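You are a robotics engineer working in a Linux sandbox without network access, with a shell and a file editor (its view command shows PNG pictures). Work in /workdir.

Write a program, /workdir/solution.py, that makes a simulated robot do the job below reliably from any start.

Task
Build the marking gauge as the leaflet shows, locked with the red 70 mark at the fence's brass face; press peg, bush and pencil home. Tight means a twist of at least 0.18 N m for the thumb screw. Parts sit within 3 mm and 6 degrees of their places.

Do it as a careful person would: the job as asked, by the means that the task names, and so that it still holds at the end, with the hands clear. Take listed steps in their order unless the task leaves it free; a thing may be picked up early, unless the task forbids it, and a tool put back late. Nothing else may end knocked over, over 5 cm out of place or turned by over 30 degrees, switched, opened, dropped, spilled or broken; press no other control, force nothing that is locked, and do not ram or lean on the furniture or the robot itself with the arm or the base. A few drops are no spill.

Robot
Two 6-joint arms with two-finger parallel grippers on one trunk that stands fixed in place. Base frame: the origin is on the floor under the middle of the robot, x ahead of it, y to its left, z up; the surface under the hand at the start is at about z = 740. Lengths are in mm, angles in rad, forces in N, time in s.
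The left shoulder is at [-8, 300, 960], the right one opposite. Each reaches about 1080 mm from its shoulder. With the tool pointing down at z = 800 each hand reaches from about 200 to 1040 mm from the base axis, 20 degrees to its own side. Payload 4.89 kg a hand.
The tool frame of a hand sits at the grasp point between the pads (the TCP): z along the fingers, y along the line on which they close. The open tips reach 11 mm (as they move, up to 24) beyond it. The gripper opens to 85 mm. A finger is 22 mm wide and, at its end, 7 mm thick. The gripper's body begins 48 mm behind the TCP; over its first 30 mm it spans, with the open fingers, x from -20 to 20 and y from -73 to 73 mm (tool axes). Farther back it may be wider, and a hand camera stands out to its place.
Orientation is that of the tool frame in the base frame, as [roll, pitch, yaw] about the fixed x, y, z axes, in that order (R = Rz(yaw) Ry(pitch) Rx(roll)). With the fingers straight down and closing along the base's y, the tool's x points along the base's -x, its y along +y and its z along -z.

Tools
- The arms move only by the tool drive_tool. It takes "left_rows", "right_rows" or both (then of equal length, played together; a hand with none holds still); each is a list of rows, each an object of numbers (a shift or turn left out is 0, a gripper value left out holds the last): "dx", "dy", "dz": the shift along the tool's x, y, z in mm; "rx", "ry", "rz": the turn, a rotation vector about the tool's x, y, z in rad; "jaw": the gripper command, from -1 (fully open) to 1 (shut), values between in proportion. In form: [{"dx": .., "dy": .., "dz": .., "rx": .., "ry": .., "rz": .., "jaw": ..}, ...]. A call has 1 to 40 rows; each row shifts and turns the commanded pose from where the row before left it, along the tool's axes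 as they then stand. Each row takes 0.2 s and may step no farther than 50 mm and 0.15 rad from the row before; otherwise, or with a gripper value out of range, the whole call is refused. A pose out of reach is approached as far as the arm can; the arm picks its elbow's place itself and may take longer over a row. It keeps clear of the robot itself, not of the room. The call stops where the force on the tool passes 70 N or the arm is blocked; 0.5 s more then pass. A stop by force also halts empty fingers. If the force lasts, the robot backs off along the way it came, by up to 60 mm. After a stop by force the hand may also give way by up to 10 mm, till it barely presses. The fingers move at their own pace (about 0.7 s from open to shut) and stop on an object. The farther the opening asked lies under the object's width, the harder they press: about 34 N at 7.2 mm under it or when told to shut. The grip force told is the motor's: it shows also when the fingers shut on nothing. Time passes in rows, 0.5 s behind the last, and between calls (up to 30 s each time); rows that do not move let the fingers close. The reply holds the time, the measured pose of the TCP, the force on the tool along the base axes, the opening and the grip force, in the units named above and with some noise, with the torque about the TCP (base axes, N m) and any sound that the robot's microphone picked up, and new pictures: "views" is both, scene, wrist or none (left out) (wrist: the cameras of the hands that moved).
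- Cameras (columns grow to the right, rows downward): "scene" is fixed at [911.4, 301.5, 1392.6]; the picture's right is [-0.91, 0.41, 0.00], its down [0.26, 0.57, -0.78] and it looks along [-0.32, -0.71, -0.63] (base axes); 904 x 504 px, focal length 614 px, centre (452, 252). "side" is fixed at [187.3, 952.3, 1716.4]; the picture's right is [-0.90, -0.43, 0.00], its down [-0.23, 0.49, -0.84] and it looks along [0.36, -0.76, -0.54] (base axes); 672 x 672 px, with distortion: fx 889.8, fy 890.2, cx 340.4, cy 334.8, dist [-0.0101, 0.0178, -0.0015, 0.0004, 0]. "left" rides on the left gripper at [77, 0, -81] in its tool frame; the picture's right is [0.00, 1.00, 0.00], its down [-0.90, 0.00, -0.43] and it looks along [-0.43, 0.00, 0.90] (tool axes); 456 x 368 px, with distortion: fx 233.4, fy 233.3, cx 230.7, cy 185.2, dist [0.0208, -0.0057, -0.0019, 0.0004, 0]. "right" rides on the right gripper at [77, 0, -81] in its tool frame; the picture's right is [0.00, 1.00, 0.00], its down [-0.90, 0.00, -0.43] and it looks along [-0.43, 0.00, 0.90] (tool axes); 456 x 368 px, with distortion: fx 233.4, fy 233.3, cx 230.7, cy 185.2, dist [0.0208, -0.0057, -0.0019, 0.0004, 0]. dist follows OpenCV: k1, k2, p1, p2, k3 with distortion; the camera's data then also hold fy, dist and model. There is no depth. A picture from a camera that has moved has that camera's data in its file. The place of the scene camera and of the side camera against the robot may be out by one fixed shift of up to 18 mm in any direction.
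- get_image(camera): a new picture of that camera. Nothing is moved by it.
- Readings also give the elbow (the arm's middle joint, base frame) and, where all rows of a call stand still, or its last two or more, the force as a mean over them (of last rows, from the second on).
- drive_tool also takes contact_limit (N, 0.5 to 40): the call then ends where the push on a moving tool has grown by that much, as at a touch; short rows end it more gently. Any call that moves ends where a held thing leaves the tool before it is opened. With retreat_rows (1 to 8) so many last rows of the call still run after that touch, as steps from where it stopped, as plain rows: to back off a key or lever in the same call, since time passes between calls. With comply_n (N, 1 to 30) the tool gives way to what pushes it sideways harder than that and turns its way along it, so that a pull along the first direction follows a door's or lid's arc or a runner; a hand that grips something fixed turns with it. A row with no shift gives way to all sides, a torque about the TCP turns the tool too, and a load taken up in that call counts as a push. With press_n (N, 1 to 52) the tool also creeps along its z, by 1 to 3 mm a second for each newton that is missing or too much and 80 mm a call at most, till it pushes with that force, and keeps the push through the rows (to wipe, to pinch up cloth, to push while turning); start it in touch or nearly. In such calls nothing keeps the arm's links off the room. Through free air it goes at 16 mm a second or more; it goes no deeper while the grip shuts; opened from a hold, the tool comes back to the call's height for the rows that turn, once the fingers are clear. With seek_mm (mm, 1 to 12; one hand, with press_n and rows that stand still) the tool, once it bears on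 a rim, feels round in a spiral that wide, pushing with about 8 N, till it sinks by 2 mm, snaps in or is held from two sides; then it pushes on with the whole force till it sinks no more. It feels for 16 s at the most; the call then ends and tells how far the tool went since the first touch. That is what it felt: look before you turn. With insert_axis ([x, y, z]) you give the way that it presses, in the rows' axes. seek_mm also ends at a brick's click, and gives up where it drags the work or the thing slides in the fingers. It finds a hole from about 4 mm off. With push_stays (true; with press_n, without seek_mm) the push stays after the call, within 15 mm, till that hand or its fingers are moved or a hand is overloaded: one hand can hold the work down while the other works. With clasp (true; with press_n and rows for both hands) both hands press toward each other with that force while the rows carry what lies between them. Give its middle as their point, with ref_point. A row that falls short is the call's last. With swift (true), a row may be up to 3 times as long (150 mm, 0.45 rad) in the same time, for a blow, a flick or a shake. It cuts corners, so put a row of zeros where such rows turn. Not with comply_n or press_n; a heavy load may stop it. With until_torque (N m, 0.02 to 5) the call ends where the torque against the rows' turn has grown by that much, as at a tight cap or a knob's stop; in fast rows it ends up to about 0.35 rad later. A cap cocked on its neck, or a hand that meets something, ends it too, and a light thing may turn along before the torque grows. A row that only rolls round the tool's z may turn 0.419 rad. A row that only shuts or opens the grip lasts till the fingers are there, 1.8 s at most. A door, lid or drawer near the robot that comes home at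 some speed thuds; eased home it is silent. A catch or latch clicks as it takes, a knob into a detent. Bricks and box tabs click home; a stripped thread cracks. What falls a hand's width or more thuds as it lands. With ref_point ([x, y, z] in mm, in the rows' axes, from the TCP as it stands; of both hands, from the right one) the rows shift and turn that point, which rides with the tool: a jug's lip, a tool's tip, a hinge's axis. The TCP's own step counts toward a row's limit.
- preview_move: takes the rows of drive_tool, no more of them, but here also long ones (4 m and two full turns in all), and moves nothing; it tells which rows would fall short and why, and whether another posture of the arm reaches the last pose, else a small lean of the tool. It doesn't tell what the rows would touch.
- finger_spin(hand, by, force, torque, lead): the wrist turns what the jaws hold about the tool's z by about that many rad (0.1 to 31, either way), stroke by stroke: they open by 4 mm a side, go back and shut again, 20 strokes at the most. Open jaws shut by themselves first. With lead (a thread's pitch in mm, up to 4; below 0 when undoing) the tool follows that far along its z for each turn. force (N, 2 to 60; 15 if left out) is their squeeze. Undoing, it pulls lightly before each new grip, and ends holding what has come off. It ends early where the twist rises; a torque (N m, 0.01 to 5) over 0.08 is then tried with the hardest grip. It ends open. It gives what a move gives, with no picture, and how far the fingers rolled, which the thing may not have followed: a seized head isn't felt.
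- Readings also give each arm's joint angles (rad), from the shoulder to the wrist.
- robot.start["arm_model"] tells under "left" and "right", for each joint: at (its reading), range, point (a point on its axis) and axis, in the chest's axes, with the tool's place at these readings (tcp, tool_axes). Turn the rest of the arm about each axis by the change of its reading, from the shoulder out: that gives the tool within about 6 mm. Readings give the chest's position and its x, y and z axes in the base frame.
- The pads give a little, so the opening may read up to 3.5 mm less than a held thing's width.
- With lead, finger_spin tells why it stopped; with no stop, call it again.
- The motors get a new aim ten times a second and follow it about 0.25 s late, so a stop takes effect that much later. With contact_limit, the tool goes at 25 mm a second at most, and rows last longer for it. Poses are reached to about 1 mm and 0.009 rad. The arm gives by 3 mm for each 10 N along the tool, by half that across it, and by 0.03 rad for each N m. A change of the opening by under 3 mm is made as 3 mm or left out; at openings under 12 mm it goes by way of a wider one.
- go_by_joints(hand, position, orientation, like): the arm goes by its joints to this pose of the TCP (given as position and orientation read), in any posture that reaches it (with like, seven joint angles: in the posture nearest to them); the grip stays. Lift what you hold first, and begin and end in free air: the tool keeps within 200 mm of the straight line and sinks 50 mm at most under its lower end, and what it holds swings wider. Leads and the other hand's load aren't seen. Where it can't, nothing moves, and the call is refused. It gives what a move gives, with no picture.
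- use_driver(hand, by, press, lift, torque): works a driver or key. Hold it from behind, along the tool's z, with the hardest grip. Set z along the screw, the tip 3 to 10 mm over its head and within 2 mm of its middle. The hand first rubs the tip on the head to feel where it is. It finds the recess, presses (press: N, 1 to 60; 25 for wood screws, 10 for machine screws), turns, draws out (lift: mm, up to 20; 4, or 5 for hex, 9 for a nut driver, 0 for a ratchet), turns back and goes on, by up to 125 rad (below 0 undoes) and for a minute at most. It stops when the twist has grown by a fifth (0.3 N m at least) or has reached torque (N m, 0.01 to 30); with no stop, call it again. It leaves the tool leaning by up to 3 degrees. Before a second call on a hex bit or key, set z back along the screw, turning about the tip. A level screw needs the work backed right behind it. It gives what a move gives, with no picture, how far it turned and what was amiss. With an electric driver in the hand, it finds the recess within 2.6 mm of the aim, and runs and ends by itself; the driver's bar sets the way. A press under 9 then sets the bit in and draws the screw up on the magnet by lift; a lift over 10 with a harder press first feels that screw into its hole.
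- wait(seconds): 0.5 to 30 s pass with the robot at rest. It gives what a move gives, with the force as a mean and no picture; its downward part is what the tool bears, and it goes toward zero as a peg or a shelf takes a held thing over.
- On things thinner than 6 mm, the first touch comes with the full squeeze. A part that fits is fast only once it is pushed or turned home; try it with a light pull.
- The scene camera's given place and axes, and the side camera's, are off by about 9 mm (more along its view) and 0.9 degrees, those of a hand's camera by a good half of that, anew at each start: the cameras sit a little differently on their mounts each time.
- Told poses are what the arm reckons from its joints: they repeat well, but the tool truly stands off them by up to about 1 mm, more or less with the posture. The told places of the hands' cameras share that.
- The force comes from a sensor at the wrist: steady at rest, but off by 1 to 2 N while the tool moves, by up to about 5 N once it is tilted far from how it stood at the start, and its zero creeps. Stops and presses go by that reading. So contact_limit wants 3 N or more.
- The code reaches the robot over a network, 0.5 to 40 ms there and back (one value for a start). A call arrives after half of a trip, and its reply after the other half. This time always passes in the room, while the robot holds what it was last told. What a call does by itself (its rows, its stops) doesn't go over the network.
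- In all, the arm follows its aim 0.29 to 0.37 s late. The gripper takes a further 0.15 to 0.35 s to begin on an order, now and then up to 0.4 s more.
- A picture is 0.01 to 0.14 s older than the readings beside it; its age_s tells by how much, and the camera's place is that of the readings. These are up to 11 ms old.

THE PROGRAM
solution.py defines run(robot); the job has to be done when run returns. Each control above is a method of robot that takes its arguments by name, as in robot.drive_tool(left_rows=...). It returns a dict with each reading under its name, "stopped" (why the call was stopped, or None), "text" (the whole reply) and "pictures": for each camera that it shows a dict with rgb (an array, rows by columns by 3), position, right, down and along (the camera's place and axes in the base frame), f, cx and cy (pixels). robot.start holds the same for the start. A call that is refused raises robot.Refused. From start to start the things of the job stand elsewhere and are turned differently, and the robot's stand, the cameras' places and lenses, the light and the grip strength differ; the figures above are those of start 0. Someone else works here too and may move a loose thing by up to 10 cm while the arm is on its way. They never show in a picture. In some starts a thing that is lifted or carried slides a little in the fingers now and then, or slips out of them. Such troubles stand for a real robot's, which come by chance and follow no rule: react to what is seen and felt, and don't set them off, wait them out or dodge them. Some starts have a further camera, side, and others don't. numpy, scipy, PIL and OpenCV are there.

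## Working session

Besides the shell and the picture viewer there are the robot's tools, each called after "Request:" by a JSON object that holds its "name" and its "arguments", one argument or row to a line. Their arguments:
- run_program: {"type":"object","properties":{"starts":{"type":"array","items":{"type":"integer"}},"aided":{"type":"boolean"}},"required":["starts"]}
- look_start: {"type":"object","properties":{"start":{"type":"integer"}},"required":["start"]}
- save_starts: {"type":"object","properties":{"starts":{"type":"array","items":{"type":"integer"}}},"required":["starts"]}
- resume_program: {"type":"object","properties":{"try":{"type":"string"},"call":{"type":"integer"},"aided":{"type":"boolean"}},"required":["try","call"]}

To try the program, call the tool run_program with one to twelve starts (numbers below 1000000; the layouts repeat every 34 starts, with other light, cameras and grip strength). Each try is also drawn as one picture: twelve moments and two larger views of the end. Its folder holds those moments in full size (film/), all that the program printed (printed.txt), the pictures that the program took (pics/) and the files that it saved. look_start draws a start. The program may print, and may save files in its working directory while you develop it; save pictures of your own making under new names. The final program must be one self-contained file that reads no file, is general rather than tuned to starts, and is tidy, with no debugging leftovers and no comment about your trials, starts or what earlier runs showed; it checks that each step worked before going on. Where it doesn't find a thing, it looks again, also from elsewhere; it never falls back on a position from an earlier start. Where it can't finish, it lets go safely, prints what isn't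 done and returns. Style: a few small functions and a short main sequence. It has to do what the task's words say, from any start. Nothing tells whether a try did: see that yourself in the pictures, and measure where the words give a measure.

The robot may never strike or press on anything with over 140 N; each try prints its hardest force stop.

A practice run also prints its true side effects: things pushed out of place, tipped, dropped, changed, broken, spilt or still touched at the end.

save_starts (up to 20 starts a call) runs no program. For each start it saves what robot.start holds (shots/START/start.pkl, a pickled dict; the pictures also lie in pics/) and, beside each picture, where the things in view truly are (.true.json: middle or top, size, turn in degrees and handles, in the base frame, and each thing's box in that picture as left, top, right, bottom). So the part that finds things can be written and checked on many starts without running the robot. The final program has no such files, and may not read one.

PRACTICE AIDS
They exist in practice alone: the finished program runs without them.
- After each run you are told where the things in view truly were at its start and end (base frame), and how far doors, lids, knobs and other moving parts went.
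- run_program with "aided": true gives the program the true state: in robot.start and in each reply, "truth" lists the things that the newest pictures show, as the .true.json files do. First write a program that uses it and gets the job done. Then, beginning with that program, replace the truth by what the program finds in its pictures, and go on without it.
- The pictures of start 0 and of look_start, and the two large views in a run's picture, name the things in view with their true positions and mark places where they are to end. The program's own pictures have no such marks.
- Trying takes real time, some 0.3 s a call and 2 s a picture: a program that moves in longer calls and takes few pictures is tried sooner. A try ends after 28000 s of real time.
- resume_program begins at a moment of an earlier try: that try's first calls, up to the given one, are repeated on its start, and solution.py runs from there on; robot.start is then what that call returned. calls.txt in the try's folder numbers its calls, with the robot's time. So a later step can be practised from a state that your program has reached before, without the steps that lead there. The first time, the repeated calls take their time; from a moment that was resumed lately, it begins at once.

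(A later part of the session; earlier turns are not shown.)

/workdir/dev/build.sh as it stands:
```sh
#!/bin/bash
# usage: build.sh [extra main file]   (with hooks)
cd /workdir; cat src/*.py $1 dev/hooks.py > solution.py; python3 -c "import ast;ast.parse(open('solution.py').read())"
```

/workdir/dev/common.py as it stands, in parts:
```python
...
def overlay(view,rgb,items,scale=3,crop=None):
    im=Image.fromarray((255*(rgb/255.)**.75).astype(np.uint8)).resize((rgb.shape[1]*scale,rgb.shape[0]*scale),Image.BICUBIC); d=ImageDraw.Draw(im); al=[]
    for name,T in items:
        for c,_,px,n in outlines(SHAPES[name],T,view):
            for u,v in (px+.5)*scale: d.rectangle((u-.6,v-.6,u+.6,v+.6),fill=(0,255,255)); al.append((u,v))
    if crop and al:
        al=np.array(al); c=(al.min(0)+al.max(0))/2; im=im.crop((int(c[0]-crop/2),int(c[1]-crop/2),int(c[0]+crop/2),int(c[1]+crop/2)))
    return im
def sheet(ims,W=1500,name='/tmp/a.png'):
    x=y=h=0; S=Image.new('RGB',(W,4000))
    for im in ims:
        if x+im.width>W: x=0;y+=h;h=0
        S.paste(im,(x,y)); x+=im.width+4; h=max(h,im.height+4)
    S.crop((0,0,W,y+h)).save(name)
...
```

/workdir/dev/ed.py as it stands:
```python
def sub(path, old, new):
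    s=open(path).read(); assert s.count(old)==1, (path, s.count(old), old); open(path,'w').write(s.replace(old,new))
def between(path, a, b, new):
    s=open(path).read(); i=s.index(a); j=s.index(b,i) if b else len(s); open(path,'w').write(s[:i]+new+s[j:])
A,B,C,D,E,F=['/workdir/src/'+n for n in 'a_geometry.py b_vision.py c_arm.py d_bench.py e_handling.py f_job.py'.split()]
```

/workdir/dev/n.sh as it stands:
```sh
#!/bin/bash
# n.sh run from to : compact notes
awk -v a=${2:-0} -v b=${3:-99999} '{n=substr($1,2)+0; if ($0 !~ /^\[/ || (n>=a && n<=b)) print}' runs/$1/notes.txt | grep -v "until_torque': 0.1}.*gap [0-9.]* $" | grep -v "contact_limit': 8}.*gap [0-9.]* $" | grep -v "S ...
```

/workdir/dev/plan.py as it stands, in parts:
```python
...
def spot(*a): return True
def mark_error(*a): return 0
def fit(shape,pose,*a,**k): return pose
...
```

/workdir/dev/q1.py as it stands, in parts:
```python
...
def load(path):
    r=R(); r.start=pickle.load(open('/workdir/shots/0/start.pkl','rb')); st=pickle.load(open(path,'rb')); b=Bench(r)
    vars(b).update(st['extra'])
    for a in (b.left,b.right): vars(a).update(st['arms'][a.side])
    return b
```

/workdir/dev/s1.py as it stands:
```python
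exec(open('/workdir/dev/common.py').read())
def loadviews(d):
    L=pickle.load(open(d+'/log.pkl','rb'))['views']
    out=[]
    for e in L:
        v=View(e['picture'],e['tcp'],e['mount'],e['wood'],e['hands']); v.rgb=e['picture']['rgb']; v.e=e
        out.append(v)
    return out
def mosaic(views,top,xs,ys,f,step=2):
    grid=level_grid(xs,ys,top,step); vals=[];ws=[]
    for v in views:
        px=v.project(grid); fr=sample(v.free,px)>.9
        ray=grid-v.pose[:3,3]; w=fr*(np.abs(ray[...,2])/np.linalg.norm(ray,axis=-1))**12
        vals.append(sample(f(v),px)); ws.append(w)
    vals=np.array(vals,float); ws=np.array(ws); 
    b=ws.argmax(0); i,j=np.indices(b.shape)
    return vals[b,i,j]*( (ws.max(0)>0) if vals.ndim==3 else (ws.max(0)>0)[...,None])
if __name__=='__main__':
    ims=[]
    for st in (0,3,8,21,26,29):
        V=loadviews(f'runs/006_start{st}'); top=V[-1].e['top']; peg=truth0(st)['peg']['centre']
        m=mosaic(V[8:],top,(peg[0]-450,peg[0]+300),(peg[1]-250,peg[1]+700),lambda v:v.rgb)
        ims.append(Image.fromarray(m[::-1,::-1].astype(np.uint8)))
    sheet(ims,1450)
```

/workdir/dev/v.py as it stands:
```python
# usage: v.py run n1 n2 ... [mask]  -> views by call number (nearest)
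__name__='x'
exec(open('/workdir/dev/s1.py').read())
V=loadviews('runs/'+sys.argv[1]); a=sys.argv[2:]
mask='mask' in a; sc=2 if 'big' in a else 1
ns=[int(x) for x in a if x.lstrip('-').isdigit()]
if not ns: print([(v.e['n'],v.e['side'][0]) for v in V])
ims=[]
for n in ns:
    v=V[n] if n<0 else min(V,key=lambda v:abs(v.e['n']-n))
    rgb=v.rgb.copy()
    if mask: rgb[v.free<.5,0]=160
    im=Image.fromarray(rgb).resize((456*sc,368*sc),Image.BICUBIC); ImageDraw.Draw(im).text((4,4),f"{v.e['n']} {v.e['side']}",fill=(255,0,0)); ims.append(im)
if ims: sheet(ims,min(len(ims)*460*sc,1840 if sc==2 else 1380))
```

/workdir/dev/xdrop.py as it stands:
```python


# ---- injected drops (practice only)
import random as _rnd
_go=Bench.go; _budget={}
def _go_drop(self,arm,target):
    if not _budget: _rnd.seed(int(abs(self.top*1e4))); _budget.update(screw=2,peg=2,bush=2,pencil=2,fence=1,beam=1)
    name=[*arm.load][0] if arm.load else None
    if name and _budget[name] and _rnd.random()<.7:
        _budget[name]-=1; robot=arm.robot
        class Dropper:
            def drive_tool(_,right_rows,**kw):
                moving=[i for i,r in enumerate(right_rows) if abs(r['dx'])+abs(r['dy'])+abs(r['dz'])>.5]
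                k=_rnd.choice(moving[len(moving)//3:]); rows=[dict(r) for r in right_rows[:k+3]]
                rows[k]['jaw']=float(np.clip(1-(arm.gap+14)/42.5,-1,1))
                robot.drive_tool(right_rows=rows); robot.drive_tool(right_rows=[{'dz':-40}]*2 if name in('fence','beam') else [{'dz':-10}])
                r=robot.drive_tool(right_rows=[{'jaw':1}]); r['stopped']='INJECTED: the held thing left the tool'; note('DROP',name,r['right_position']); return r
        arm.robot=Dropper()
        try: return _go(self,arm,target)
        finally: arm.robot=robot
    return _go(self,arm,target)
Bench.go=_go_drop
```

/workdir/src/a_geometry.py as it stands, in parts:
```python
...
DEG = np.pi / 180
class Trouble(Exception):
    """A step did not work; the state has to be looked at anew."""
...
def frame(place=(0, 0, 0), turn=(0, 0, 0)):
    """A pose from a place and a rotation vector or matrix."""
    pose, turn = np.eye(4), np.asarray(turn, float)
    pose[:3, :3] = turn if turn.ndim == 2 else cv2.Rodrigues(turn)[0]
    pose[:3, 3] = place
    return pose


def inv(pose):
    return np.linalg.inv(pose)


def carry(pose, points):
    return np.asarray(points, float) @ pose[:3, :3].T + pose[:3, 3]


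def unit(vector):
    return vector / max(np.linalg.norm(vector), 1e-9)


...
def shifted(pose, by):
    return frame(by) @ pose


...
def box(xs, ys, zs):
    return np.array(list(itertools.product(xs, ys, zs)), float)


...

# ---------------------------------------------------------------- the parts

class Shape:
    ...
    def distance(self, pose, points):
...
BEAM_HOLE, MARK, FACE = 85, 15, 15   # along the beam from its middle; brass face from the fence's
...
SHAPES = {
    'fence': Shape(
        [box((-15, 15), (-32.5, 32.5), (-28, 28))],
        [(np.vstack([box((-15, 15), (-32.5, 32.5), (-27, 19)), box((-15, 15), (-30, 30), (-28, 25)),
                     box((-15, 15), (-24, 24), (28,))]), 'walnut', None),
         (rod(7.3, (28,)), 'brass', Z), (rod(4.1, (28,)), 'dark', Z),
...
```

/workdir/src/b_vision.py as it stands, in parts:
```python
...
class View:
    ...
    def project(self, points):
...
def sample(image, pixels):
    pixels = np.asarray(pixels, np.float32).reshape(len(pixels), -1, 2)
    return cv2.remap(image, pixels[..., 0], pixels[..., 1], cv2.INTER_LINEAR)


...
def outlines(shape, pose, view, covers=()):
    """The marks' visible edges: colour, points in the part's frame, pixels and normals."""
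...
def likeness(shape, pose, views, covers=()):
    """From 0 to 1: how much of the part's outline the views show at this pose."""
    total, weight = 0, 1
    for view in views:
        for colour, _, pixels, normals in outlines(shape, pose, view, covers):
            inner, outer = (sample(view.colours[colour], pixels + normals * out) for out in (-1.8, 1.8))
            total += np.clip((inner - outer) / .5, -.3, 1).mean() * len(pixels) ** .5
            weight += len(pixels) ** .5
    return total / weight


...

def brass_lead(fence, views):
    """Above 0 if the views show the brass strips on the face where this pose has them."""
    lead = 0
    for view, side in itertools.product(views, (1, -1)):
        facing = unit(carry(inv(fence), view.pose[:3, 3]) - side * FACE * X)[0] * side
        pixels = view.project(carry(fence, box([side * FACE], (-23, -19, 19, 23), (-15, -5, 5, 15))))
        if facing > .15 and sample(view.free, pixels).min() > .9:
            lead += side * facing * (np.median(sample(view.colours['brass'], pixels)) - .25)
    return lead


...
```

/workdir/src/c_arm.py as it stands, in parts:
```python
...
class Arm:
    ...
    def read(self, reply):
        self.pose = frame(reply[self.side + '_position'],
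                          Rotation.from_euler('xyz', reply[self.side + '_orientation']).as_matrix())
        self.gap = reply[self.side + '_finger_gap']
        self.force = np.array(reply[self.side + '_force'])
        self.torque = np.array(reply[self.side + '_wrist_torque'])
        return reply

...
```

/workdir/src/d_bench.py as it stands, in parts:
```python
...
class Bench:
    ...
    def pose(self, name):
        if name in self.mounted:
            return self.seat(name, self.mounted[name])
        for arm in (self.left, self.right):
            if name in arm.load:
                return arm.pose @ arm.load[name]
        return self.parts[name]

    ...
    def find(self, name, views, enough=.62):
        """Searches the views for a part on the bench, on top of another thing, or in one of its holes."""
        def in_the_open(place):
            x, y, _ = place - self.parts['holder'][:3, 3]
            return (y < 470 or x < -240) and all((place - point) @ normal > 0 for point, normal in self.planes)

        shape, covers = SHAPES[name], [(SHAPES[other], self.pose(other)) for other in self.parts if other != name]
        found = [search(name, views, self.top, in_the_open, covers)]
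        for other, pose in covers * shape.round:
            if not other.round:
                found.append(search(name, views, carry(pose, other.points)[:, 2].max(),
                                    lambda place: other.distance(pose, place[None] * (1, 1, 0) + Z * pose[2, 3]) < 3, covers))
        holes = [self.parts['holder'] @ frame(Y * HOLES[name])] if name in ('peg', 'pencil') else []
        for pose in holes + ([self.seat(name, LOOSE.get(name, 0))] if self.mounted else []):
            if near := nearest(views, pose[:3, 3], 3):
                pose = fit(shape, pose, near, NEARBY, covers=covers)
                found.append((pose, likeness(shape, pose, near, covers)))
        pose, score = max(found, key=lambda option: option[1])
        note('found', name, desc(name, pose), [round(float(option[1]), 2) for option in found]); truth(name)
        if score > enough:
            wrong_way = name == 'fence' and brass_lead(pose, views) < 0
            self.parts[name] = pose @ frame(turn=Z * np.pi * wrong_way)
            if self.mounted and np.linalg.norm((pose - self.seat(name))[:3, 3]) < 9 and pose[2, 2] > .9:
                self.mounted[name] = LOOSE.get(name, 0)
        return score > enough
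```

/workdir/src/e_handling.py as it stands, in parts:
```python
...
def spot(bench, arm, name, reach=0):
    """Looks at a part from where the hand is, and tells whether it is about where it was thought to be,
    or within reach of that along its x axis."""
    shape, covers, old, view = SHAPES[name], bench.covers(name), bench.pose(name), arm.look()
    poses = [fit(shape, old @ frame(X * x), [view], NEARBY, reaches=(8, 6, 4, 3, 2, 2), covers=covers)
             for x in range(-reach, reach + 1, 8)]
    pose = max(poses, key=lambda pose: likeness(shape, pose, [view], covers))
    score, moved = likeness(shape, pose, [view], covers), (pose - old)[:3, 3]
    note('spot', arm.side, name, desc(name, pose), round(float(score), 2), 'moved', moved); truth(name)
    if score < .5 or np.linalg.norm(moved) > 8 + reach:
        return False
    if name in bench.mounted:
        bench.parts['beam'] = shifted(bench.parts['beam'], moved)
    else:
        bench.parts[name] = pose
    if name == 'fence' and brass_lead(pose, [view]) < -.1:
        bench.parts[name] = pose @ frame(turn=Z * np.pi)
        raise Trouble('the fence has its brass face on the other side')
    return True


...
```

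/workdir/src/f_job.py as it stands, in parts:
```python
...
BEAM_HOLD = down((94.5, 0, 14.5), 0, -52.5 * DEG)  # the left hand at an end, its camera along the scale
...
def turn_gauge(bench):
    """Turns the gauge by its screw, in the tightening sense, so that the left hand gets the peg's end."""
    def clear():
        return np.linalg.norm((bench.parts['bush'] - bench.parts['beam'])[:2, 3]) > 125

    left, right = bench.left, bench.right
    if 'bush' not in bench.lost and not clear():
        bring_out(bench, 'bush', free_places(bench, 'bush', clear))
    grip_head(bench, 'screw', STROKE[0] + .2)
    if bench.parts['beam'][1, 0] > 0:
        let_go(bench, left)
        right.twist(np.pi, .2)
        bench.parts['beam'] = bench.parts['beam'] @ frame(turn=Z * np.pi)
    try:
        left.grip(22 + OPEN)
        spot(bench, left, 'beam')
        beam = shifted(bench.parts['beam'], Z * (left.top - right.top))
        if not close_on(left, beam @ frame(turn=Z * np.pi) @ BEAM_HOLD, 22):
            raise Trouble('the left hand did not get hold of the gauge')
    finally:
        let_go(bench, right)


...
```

```bash
cd /workdir && python3 - <<'E'
s=open('dev/s1.py').read()
s=s.replace("""def loadviews(d):
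    L=pickle.load(open(d+'/log.pkl','rb'))['views']
    out=[]
    for e in L:
""","""def loadviews(d,lo=0,hi=10**9,ns=None):
    L=pickle.load(open(d+'/log.pkl','rb'))['views']
    out=[]
    if ns: L=[L[n] if n<0 else min(L,key=lambda e:abs(e['n']-n)) for n in ns]
    for e in L:
        if not lo<=e['n']<=hi: continue
""")
open('dev/s1.py','w').write(s)
open('dev/v.py','w').write('''__name__='x'
exec(open('/workdir/dev/s1.py').read())
a=sys.argv[2:]
mask='mask' in a; sc=2 if 'big' in a else 1
ns=[int(x) for x in a if x.lstrip('-').isdigit()]
if not ns: print([(e['n'],e['side'][0]) for e in pickle.load(open('runs/'+sys.argv[1]+'/log.pkl','rb'))['views']]); sys.exit()
ims=[]
for v in loadviews('runs/'+sys.argv[1],ns=ns):
    rgb=v.rgb.copy()
    if mask: rgb[v.free<.5,0]=160
    im=Image.fromarray(rgb).resize((456*sc,368*sc),Image.BICUBIC); ImageDraw.Draw(im).text((4,4),f"{v.e['n']} {v.e['side']}",fill=(255,0,0)); ims.append(im)
if ims: sheet(ims,min(len(ims)*460*sc,1840 if sc==2 else 1380))
''')
E
W=170 dev/n.sh 034_start49 380 440; grep -n "found bush" runs/034_start49/notes.txt | head -3; python3 dev/v.py 034_start49 400 408 big
```

```text
[384] gripped right 26 of 26 [2.1 0.8 1.3]
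[389] spot left beam [ 504.2 -230.8 767.4] yaw -90 tilt 0.1 0.86 moved [-0.1 -0.9 0. ]
[389] TRUE beam [505, -231, 767] -90 0
[393] gripped left 22 of 22 [-0.9 3.7 2.1]
[395] STEP bush
[397] spot right beam [ 504.3 -231.1 767.4] yaw -89.9 tilt 0.1 0.81 moved [ 0.1 -0.3 -0. ]
[397] TRUE beam [504, -231, 767] -90 0
[397] take bush hold [-12.4 -0. 25.9] width 21 along [ 3.2 2. -9.2]
[400] spot right bush [ 807.2 -293. 750.1] yaw 33.4 tilt 80.4 0.42 moved [-0.1 -1.3 -0. ]
[400] TRUE bush [807, -291, 749] 114 82
[400] TROUBLE the bush is not where it was
[408] found bush [ 807.4 -291.7 750.1] yaw 32.9 tilt 80.4 [0.73, 0, 0, 0]
[408] TRUE bush [807, -291, 749] 114 82
[410] spot right beam [ 504.5 -231. 767.4] yaw -89.9 tilt 0.1 0.78 moved [ 0.2 0.1 -0. ]
[410] TRUE beam [504, -231, 767] -90 0
[410] take bush hold [-12.4 0. 25.9] width 21 along [ 3.2 2.1 -9.2]
[413] spot right bush [ 807. -292.8 750.1] yaw 32.6 tilt 80.4 0.42 moved [-0.4 -1.1 -0. ]
[413] TRUE bush [807, -291, 749] 114 82
[413] TROUBLE the bush is not where it was
[421] found bush [ 807.5 -291.6 750.1] yaw 33.1 tilt 80.4 [0.75, 0, 0, 0]
[421] TRUE bush [807, -291, 749] 114 82
[423] spot right beam [ 504.5 -231.1 767.4] yaw -89.8 tilt 0.1 0.79 moved [ 0. -0.2 -0. ]
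[423] TRUE beam [504, -231, 767] -90 0
[423] take bush hold [-12.4 0. 25.9] width 21 along [ 3.2 2.1 -9.2]
[426] spot right bush [ 807.2 -292.7 750.1] yaw 32.2 tilt 80.4 0.42 moved [-0.3 -1.1 -0. ]
[426] TRUE bush [807, -291, 749] 114 82
[426] TROUBLE the bush is not where it was
[434] found bush [ 807.4 -291.7 750.1] yaw 32.7 tilt 80.4 [0.73, 0, 0, 0]
[434] TRUE bush [807, -291, 749] 114 82
[436] spot right beam [ 504.6 -231. 767.4] yaw -89.8 tilt 0.1 0.78 moved [ 0.1 0.1 -0. ]
[436] TRUE beam [505, -231, 767] -90 0
[436] take bush hold [-12.4 0. 25.9] width 21 along [ 3.2 2.1 -9.2]
[439] spot right bush [ 807.5 -292.8 750.1] yaw 32.9 tilt 80.4 0.42 moved [ 0.1 -1.1 -0. ]
[439] TRUE bush [807, -291, 749] 114 82
[439] TROUBLE the bush is not where it was
8:[57 t81] found bush [ 807.3 -291.7  750.1] yaw 31.9 tilt 80.4 [0.71, 0.39, 0.14, 0.0]
170:[408 t597] found bush [ 807.4 -291.7  750.1] yaw 32.9 tilt 80.4 [0.73, 0.0, 0.0, 0.0]
178:[421 t615] found bush [ 807.5 -291.6  750.1] yaw 33.1 tilt 80.4 [0.75, 0.0, 0.0, 0.0]
```

View /tmp/a.png

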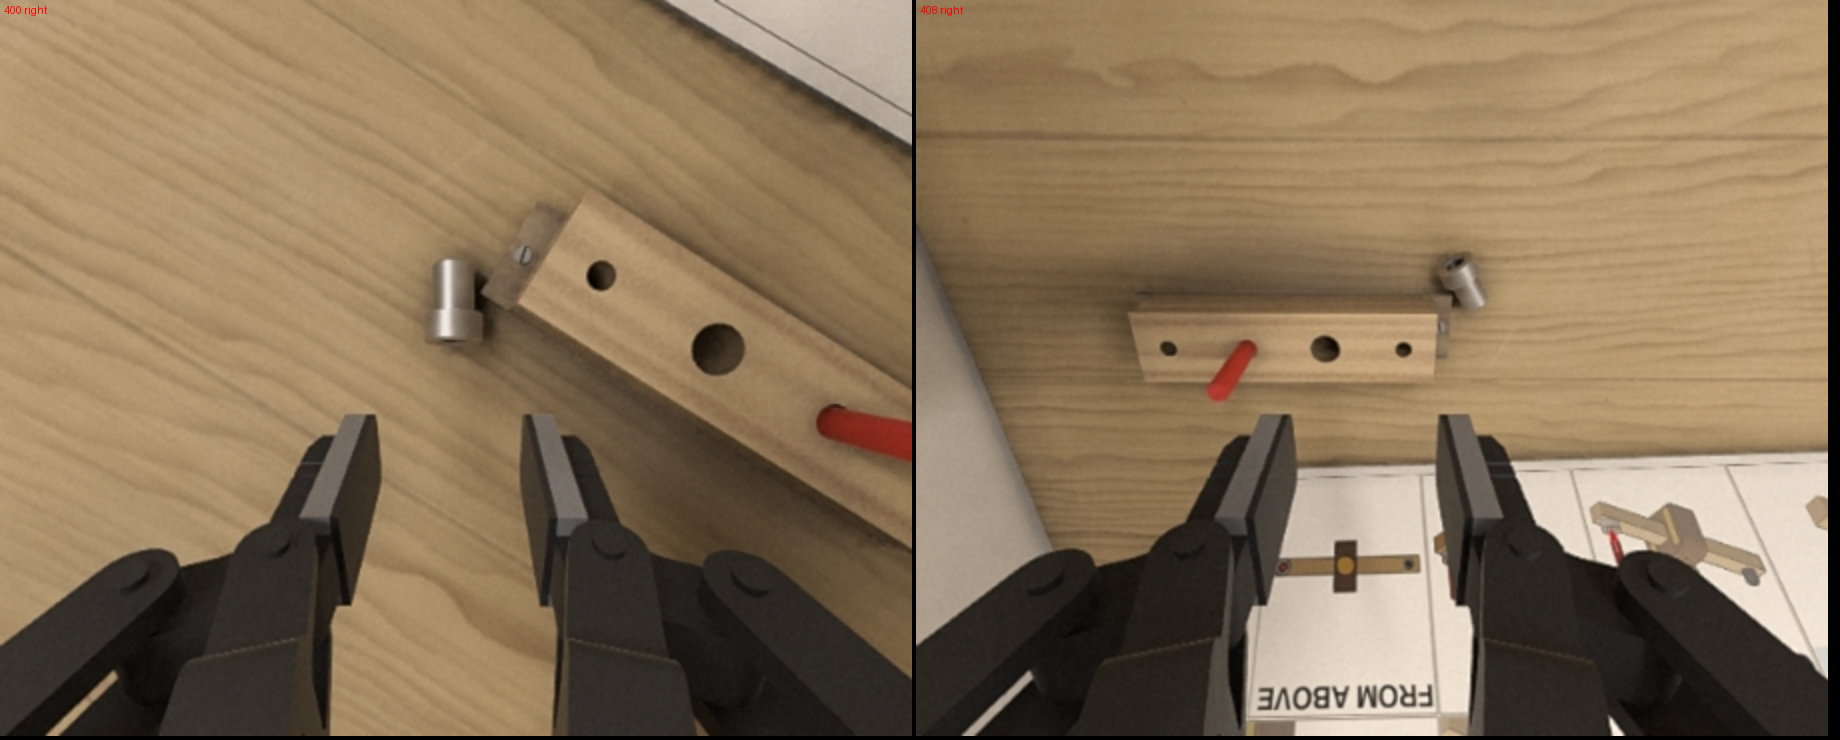

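```bash
cd /workdir && cat > /tmp/t.py <<'E'
__name__='x'
exec(open('/workdir/dev/s1.py').read())
V=loadviews('runs/034_start49',ns=[400])
v=V[0]
ims=[]
c=v.project(np.array([807,-291,749.])).astype(int)
sl=np.s_[c[1]-45:c[1]+45,c[0]-45:c[0]+45]
L=v.log-v.wood
g=-(L[...,0]-L[...,2])
for m in (v.rgb, np.clip(v.colours['steel']*255,0,255), np.clip(g*400+60,0,255)):
    ims.append(Image.fromarray(m[sl].astype(np.uint8)).convert('RGB').resize((450,450),Image.NEAREST))
sheet(ims,1400)
print(np.round(g[c[1]-10,c[0]-24:c[0]+24:2]*100).astype(int)); print(np.round(g[c[1]+12,c[0]-24:c[0]+24:2]*100).astype(int)); print(np.round(g[c[1]-40:c[1]+40:3,c[0]]*100).astype(int))
print(v.wood, np.median(v.log[:240],axis=(0,1)))
E
python3 /tmp/t.py
```

```text
[  0   0   0  -2  -3  -1  -2   1   7  21  34  39  36  29  22  15  10   3 -11  -4  -5  -1   5   5]
[ -1  -2   0  -3  -4  -2   3  13  24  32  39  39  34  27  23  17  13   8   1  -5  -9 -14 -10  -1]
[-3 -2 -4 -3 -2 -2  1 30 35 35 36 36 36 36 36 35 34 34 34 34 16  8 -3 -3 -4 -5 -5]
[5.2 5.  4.7] [5.2 5.  4.7]
```

View /tmp/a.png

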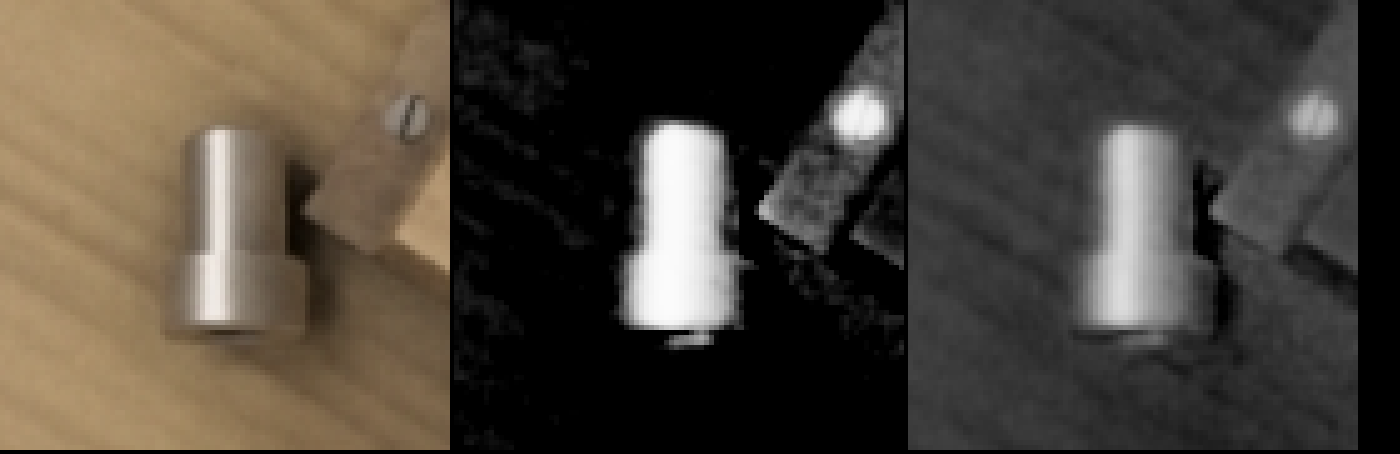

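```bash
cd /workdir && for n in bush screw peg pencil beam fence; do echo -n "$n: "; cat runs/03[0-4]_*/notes.txt | grep "spot [a-z]* $n " | sed 's/.* \([0-9.-]*\) moved.*/\1/' | sort -n | awk '{a[NR]=$1} END{printf "n=%d  ",NR; for(i=1;i<=NR;i+=int(NR/16)+1) printf "%s ",a[i]; print ""}'; done; W=170 dev/n.sh 034_start53 85 175 | head -70
```

```text
bush: n=62  0.01 0.4 0.42 0.42 0.44 0.56 0.58 0.66 0.67 0.7 0.71 0.73 0.77 0.78 0.79 0.87 
screw: n=158  0.0 0.82 0.84 0.85 0.85 0.86 0.86 0.86 0.86 0.89 0.9 0.9 0.91 0.91 0.91 0.91 
peg: n=52  0.27 0.77 0.78 0.8 0.8 0.8 0.81 0.81 0.82 0.84 0.86 0.87 0.88 
pencil: n=34  0.41 0.65 0.67 0.8 0.82 0.82 0.83 0.83 0.83 0.84 0.84 0.93 
beam: n=268  0.03 0.7 0.77 0.79 0.83 0.86 0.86 0.91 0.92 0.92 0.93 0.94 0.94 0.95 0.95 0.95 
fence: n=156  -0.01 0.69 0.72 0.81 0.81 0.82 0.83 0.83 0.84 0.85 0.85 0.86 0.87 0.88 0.91 0.94 
[101] found beam [590.9 -82.9 749.3] yaw -43.2 tilt 0 [0.72]
[101] TRUE beam [591, -83, 749] 137 0
[101] take beam hold [-0. 0. 17.9] width 22 along [ -0. -0. -10.]
[104] spot right beam [591.3 -82.8 749.3] yaw -43.1 tilt 0 0.48 moved [ 0.3 0.1 -0. ]
[104] TRUE beam [591, -83, 749] 137 0
[104] TROUBLE the beam is not where it was
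[113] found beam [ 679.4 -469.5 749.3] yaw 20.5 tilt 0 [0.67]
[113] TRUE beam [591, -83, 749] 137 0
[131] found beam [590.7 -82.4 749.3] yaw -43.1 tilt 0 [0.62]
[131] TRUE beam [591, -83, 749] 137 0
[131] take beam hold [-0. 0. 17.9] width 22 along [ 0. 0. -10.]
[134] spot right beam [591.2 -82.7 749.3] yaw -43.2 tilt 0 0.49 moved [ 0.5 -0.3 -0. ]
[134] TRUE beam [591, -83, 749] 137 0
[134] TROUBLE the beam is not where it was
[143] found beam [590.6 -82.4 749.3] yaw -43.1 tilt 0 [0.63]
[143] TRUE beam [591, -83, 749] 137 0
[161] found beam [590.6 -82.4 749.3] yaw -43.1 tilt 0 [0.63]
[161] TRUE beam [591, -83, 749] 137 0
[161] take beam hold [ 5.2 0. 19.2] width 22 along [-1.9 1.8 -9.7]
[164] spot right beam [590.8 -82.5 749.3] yaw -43.2 tilt 0 0.68 moved [ 0.2 -0.1 -0. ]
[164] TRUE beam [591, -83, 749] 137 0
[174] gripped right 22 of 22 [ 0.7 -0.1 -0.1]
```

```bash
cd /workdir && python3 dev/v.py 034_start53 101 104 big
```

```text
(no output)
```

View /tmp/a.png

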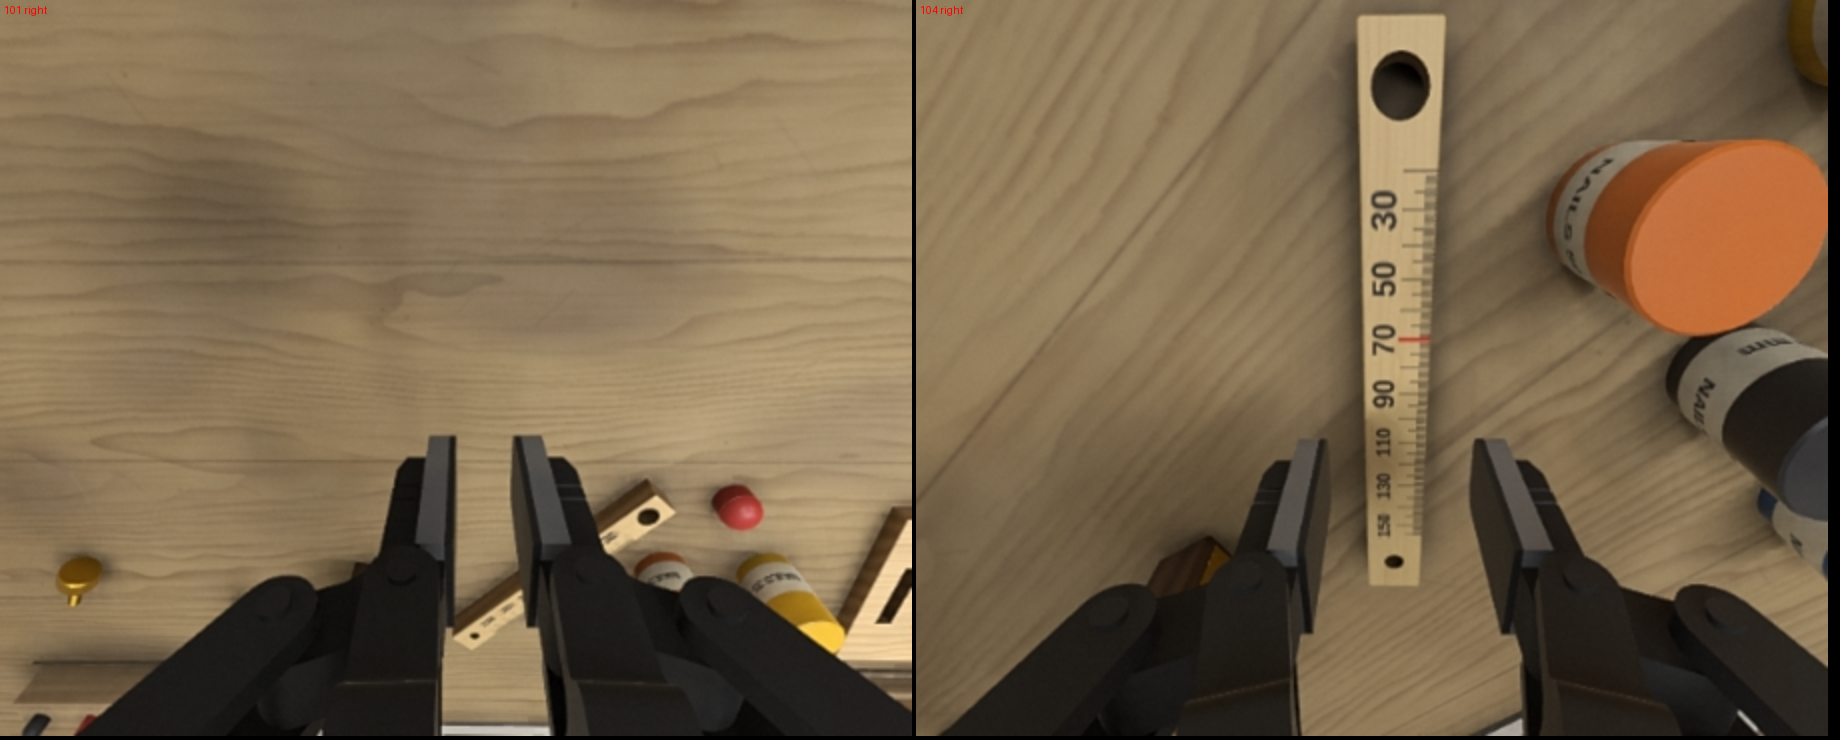

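```bash
cd /workdir && cat > /tmp/e.py <<'E'
exec(open('dev/ed.py').read())
sub(B,"""            inner, outer = (sample(view.colours[colour], pixels + normals * out) for out in (-1.8, 1.8))
            total += np.clip((inner - outer) / .5, -.3, 1).mean() * len(pixels) ** .5
""","""            insets = np.array([[1.8], [4]] if colour == 'steel' else [[1.8]])   # steel flanks mirror the bench
            inner = sample(view.colours[colour], pixels[:, None] - normals[:, None] * insets)
            outer = sample(view.colours[colour], pixels + normals * 1.8)
            total += np.clip((inner - outer) / .5, -.3, 1).mean() * len(pixels) ** .5
""")
between(B,"def brass_lead","def mark_error",'''def rightness(name, pose, views):
    """Below 0 if the views show the fence or the beam the other way round than this pose has it."""
    if name == 'beam':
        return likeness(SHAPES[name], pose, views) - likeness(SHAPES[name], pose @ HALF_TURN, views)
    lead = 0
    for view, side in itertools.product(views, (1, -1) if name == 'fence' else ()):
        facing = unit(carry(inv(pose), view.pose[:3, 3]) - side * FACE * X)[0] * side
        pixels = view.project(carry(pose, box([side * FACE], (-23, -19, 19, 23), (-15, -5, 5, 15))))
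        if facing > .15 and sample(view.free, pixels).min() > .9:
            lead += side * facing * (np.median(sample(view.colours['brass'], pixels)) - .25)
    return lead


''')
sub(A,"""# ---------------------------------------------------------------- the parts
""","""HALF_TURN = frame(turn=Z * np.pi)


# ---------------------------------------------------------------- the parts
""")
sub(D,"""            wrong_way = name == 'fence' and brass_lead(pose, views) < 0
            self.parts[name] = pose @ frame(turn=Z * np.pi * wrong_way)
""","""            self.parts[name] = pose @ HALF_TURN if rightness(name, pose, views) < 0 else pose
""")
sub(D,"""            x, y, _ = place - self.parts['holder'][:3, 3]
            return (y < 470 or x < -240) and all((place - point) @ normal > 0 for point, normal in self.planes)
""","""            x, y, _ = place - self.parts['holder'][:3, 3]
            return ((y < 470 or x < -240 or not shape.round) and SHAPES['holder'].distance(self.parts['holder'], place[None]) > 0
                    and all((place - point) @ normal > 0 for point, normal in self.planes))
""")
sub(E,"""    if name == 'fence' and brass_lead(pose, [view]) < -.1:
        bench.parts[name] = pose @ frame(turn=Z * np.pi)
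        raise Trouble('the fence has its brass face on the other side')
""","""    if not bench.mounted and rightness(name, pose, [view]) < -.1:
        bench.parts[name] = pose @ HALF_TURN
        raise Trouble(f'the {name} stands the other way round')
""")
sub(F,"bench.parts['beam'] @ frame(turn=Z * np.pi)","bench.parts['beam'] @ HALF_TURN")
sub(F,"beam @ frame(turn=Z * np.pi) @ BEAM_HOLD","beam @ HALF_TURN @ BEAM_HOLD")
E
python3 /tmp/e.py && cat > dev/rs.py <<'E'
# replay spot scores: rs.py name runs...
__name__='x'
exec(open('/workdir/dev/s1.py').read())
import re
name=sys.argv[1]
def pose_of(name,mid,yaw,tilt):
    s=SHAPES[name]; m=(s.points.min(0)+s.points.max(0))/2
    R=(frame(turn=Z*(yaw+180)*DEG)@frame(turn=Y*tilt*DEG)) if s.round else frame(turn=Z*yaw*DEG)
    return shifted(R,mid-carry(R,m))
for d in sys.argv[2:]:
    rows=[]
    for l in open(d+'/notes.txt'):
        m=re.match(r'\[(\d+) t\d+\] spot \w+ '+name+r' \[(.*?)\] yaw (\S+) tilt (\S+) (\S+) moved',l)
        if m: rows.append((int(m[1]),np.array(m[2].split(),float),float(m[3]),float(m[4]),float(m[5])))
    rows=rows[:4]
    if not rows: continue
    V=loadviews(d,ns=[r[0] for r in rows]); o=[]
    for v,(n,mid,yaw,tilt,sc) in zip(V,rows):
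        T=pose_of(name,mid,yaw,tilt); o.append(f'{n}: {sc:.2f}->{likeness(SHAPES[name],T,[v]):.2f} r{rightness(name,T,[v]):.2f}')
    print(d[5:],' | '.join(o))
E
export OMP_NUM_THREADS=1; python3 dev/rs.py bush runs/03[234]_*; python3 dev/rs.py beam runs/034_*
```

```text
032_start34 334: 0.70->0.73 r0.00
032_start36 286: 0.68->0.73 r0.00
032_start38 294: 0.70->0.74 r0.00
032_start40 332: 0.72->0.73 r0.00
032_start41 294: 0.67->0.74 r0.00 | 306: 0.67->0.72 r0.00
032_start44 272: 0.76->0.79 r0.00
032_start46 295: 0.80->0.85 r0.00
032_start54 331: 0.68->0.73 r0.00
032_start56 289: 0.65->0.72 r0.00
032_start61 264: 0.66->0.76 r0.00 | 282: 0.78->0.84 r0.00 | 299: 0.71->0.75 r0.00
033_start35 409: 0.77->0.81 r0.00 | 435: 0.82->0.84 r0.00 | 461: 0.01->0.00 r0.00 | 494: 0.41->0.44 r0.00
033_start47 472: 0.77->0.79 r0.00
033_start51 388: 0.63->0.67 r0.00 | 407: 0.54->0.68 r0.00
034_start35 560: 0.71->0.78 r0.00 | 583: 0.82->0.84 r0.00
034_start48 395: 0.79->0.83 r0.00 | 425: 0.87->0.88 r0.00 | 449: 0.74->0.75 r0.00
034_start49 400: 0.42->0.50 r0.00 | 413: 0.42->0.50 r0.00 | 426: 0.42->0.52 r0.00 | 439: 0.42->0.50 r0.00
034_start52 423: 0.66->0.71 r0.00
034_start35 100: 0.94->0.94 r0.25 | 155: 0.95->0.95 r0.29 | 412: 0.93->0.80 r0.38 | 438: 0.92->0.79 r0.34
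034_start48 114: 0.94->0.94 r0.27 | 143: 0.92->0.92 r0.27 | 176: 0.95->0.95 r0.34 | 328: 0.91->0.79 r0.26
034_start49 97: 0.95->0.95 r0.36 | 126: 0.95->0.95 r0.29 | 151: 0.95->0.95 r0.32 | 276: 0.92->0.78 r0.35
034_start52 107: 0.94->0.94 r0.34 | 150: 0.95->0.95 r0.26 | 298: 0.93->0.80 r0.40 | 327: 0.93->0.81 r0.39
034_start53 60: 0.94->0.94 r0.34 | 104: 0.48->0.48 r-0.46 | 134: 0.49->0.49 r-0.46 | 164: 0.68->0.68 r-0.26
034_start58 60: 0.95->0.95 r0.34
```

```bash
cd /workdir && cat > /tmp/t.py <<'E'
__name__='x'
exec(open('/workdir/dev/s1.py').read())
v=loadviews('runs/034_start49',ns=[400])[0]
s=SHAPES['bush']; m=(s.points.min(0)+s.points.max(0))/2
R=frame(turn=Z*(33.4+180)*DEG)@frame(turn=Y*80.4*DEG); T=shifted(R,np.array([807.2,-293,750.1])-carry(R,m))
T2=shifted(T,np.array([0,1.5,0]))
for P in (T,T2):
  print(likeness(s,P,[v]))
  for colour,_,pixels,normals in outlines(s,P,v):
    i=sample(v.colours[colour],pixels[:,None]-normals[:,None]*np.array([[1.8],[4]])); o=sample(v.colours[colour],pixels+normals*1.8)
    print(colour,len(pixels),np.round(np.clip((i-o)/.5,-.3,1).mean(0)*100))
sheet([overlay(v,v.rgb,[('bush',T)],8,600),overlay(v,np.repeat(v.colours['steel'][...,None]*255,3,2),[('bush',T)],8,600)],1300)
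E
python3 /tmp/t.py
```

```text
0.5043338
steel 22 [38. 61.]
steel 21 [55. 70.]
0.59615755
steel 22 [34. 73.]
steel 21 [60. 98.]
```

View /tmp/a.png

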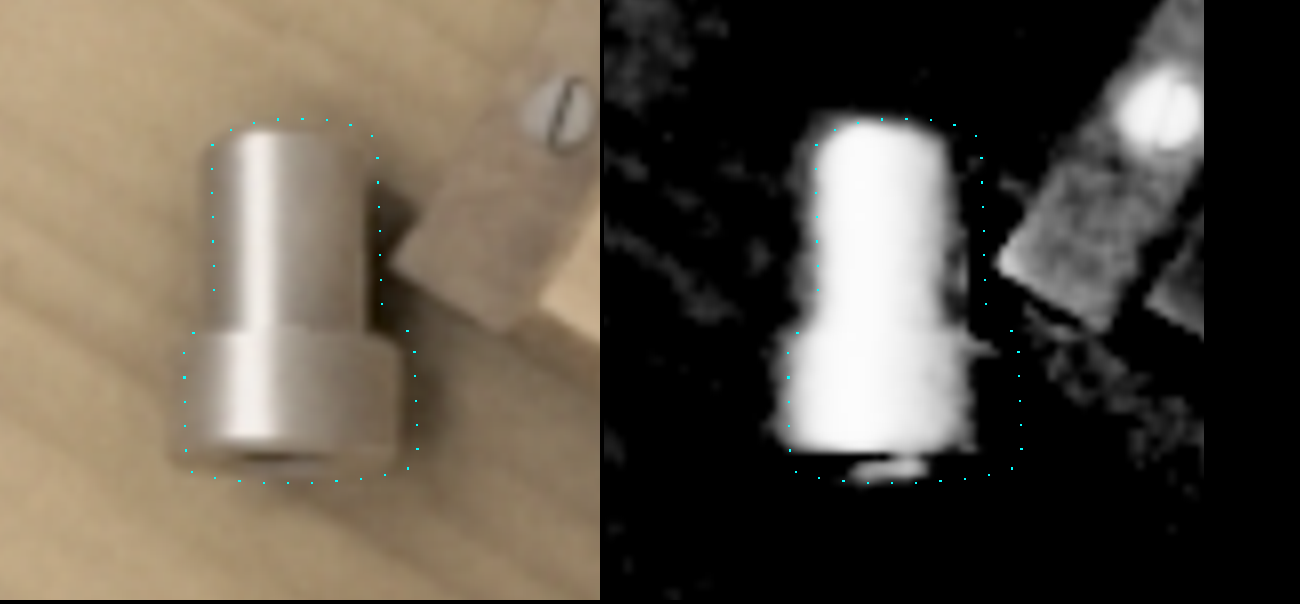

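```bash
cd /workdir && cat > /tmp/e.py <<'E'
exec(open('dev/ed.py').read())
sub(E,"    if score < .5 or np.linalg.norm(moved) > 8 + reach:","    if score < max(.5 - .05 * len(bench.tried), .3) or np.linalg.norm(moved) > 8 + reach:")
E
python3 /tmp/e.py; for r in runs/02[4-9]_* runs/03[0-2]_*; do grep -H "slipped out" $r/notes.txt | grep TROUBLE | sed 's/.*TROUBLE the \([a-z]*\).*/\1/'; done | sort | uniq -c; ls -d runs/02[4-9]_* runs/03[0-2]_* | wc -l; W=170 dev/n.sh 034_start58 55 110 | head -40; cat dev/plan.py
```

```text
      6 beam
      1 bush
      3 peg
      1 pencil
      2 screw
31
[57] found fence [ 735.9 -327.5 768.4] yaw 79.8 tilt 0 [0.92]
[57] TRUE fence [736, -328, 768] 80 0
[57] found beam [ 601.4 -248.4 749.9] yaw -121.4 tilt 0 [0.98]
[57] TRUE beam [602, -248, 749] -121 0
[57] found screw [ 574.1 -471.1 753.4] yaw -140.9 tilt 90 [0.95, 0, 0.14, 0]
[57] TRUE screw [574, -472, 753] -142 90
[57] found bush [ 626.5 -492.3 750.2] yaw -138.6 tilt 80.4 [0.77, 0.39, 0.18, 0]
[57] TRUE bush [626, -492, 750] -139 80
[57] STEP beam through the fence
[57] take beam hold [-0. 0. 17.9] width 22 along [ 0. -0. -10.]
[60] spot right beam [ 601.3 -248.5 749.9] yaw -121.5 tilt 0 0.95 moved [-0.1 -0.1 -0. ]
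[60] TRUE beam [602, -248, 749] -121 0
[64] gripped right 22.1 of 22 [ 0.9 0. -0.3]
[67] right {cl: 4} [405.2, -89.4, 770.4] F [0.7, 0.7, -0.7] gap 22.1 stopped in row 10 (right hand): TOUCH
[69] take fence hold [ 0. 0. 14.5] width 65 along [ 0. -0. -10.]
[72] spot right fence [ 735.8 -327.7 768.4] yaw 77.2 tilt 0 0.83 moved [-0.1 -0.1 -0. ]
[72] TRUE fence [736, -328, 768] 80 0
[80] gripped right 66.5 of 65 [ 0.2 -0.3 0.5]
[84] DROP fence [404.2, -231, 881.4]
[84] TROUBLE the fence has slipped out of the fingers
[95] found fence [ 409.2 -213.9 768.4] yaw 48 tilt 0 [0.25]
[95] TRUE fence [412, -214, 765] 84 66
exec(open('/workdir/dev/fake.py').read())
LOG=[]
def note(*a):
    if a[0] in('take',): LOG.append(f"{a[1]}({np.degrees(np.arccos(min(1,-a[-1][2]/10))):.0f},{a[5]})")
    if a[0]=='TROUBLE': LOG.append('TROUBLE '+str(a[1]))
def truth(*a): pass
def save_state(*a): pass
def drive(self,rows,**o):
    self.pose=self.aim; self.rows=getattr(self,'rows',0)+len(rows)+2.5
    if 'jaw' in rows[0]:
        g=(1-rows[0]['jaw'])*42.5; self.gap=max(g,getattr(self,'want',0)) if g<1 else g
    if 'press_n' in o: self.snapped=True
Arm.drive=drive; Arm.look=lambda s:None
_c=close_on
def close_on(arm,tool,width,rough=False):
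    arm.want=width; r=_c(arm,tool,width); arm.want=0; return r
def spot(*a): return True
def mark_error(*a): return 0
def fit(shape,pose,*a,**k): return pose
def tighten(arm): return .3
_f=Arm.feel
def feel(self,target,force=5,step=3):
    _f(self,target,force,step); return force==4
Arm.feel=feel
def sim(st):
    b=fake(st); b.robot.Refused=Trouble; LOG.clear(); t0=time.time()
    b.left.aim=b.left.pose; b.right.pose=b.right.aim=down((b.parts['holder'][0,3]-100,-380,1000))
    for name,step in STEPS[1:]:
        if not attempt(b,step,times=1): break
    print(st,' '.join(LOG),f'rows {b.right.rows*.2:.0f}s cpu {time.time()-t0:.0f}s',flush=True)
if __name__=='__main__':
    for st in (map(int,sys.argv[1:]) if sys.argv[1:] else range(34)): sim(st)
```

```bash
cd /workdir && dev/build.sh dev/xdrop.py && cat dev/st.py
```

```text
import sys,re,glob
for d in sorted(sum((glob.glob(f'runs/{a}*') for a in sys.argv[1:]),[])):
    try: L=open(d+'/notes.txt').read().split('\n')
    except Exception: continue
    out=[]
    for i,l in enumerate(L):
        if 'STEP' in l: out.append('|')
        elif '] slot' in l: out.append('beam')
        elif 'over hole' in l: out.append(L[i+1].split()[3] if 'TRUE' in L[i+1] else 'ins')
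        elif '] DROP' in l: out.append('D')
        elif 'peck failed' in l: out.append('x%.0f'%float(l.split()[-1]))
        elif "'seek_mm'" in l: out.append('seek')
        elif 'TROUBLE' in l: out.append('['+l.split('TROUBLE ')[1][:40].replace('the ','')+']')
        elif '] locked' in l: out.append('T%.0f/%.1f'%(float(l.split()[3]),float(l.split()[5])))
        elif '] touch' in l: out.append('t%.0f'%float(l.split()[-1]))
        elif "{'press_n'" in l: out.append('P'+re.search(r"press_n': (\d+)",l).group(1)+('!' if 'snap' in l else ''))
        elif 'heard' in l: out.append('('+l.split('heard: ')[1][:12]+')')
    print(d[5:],' '.join(out))
```

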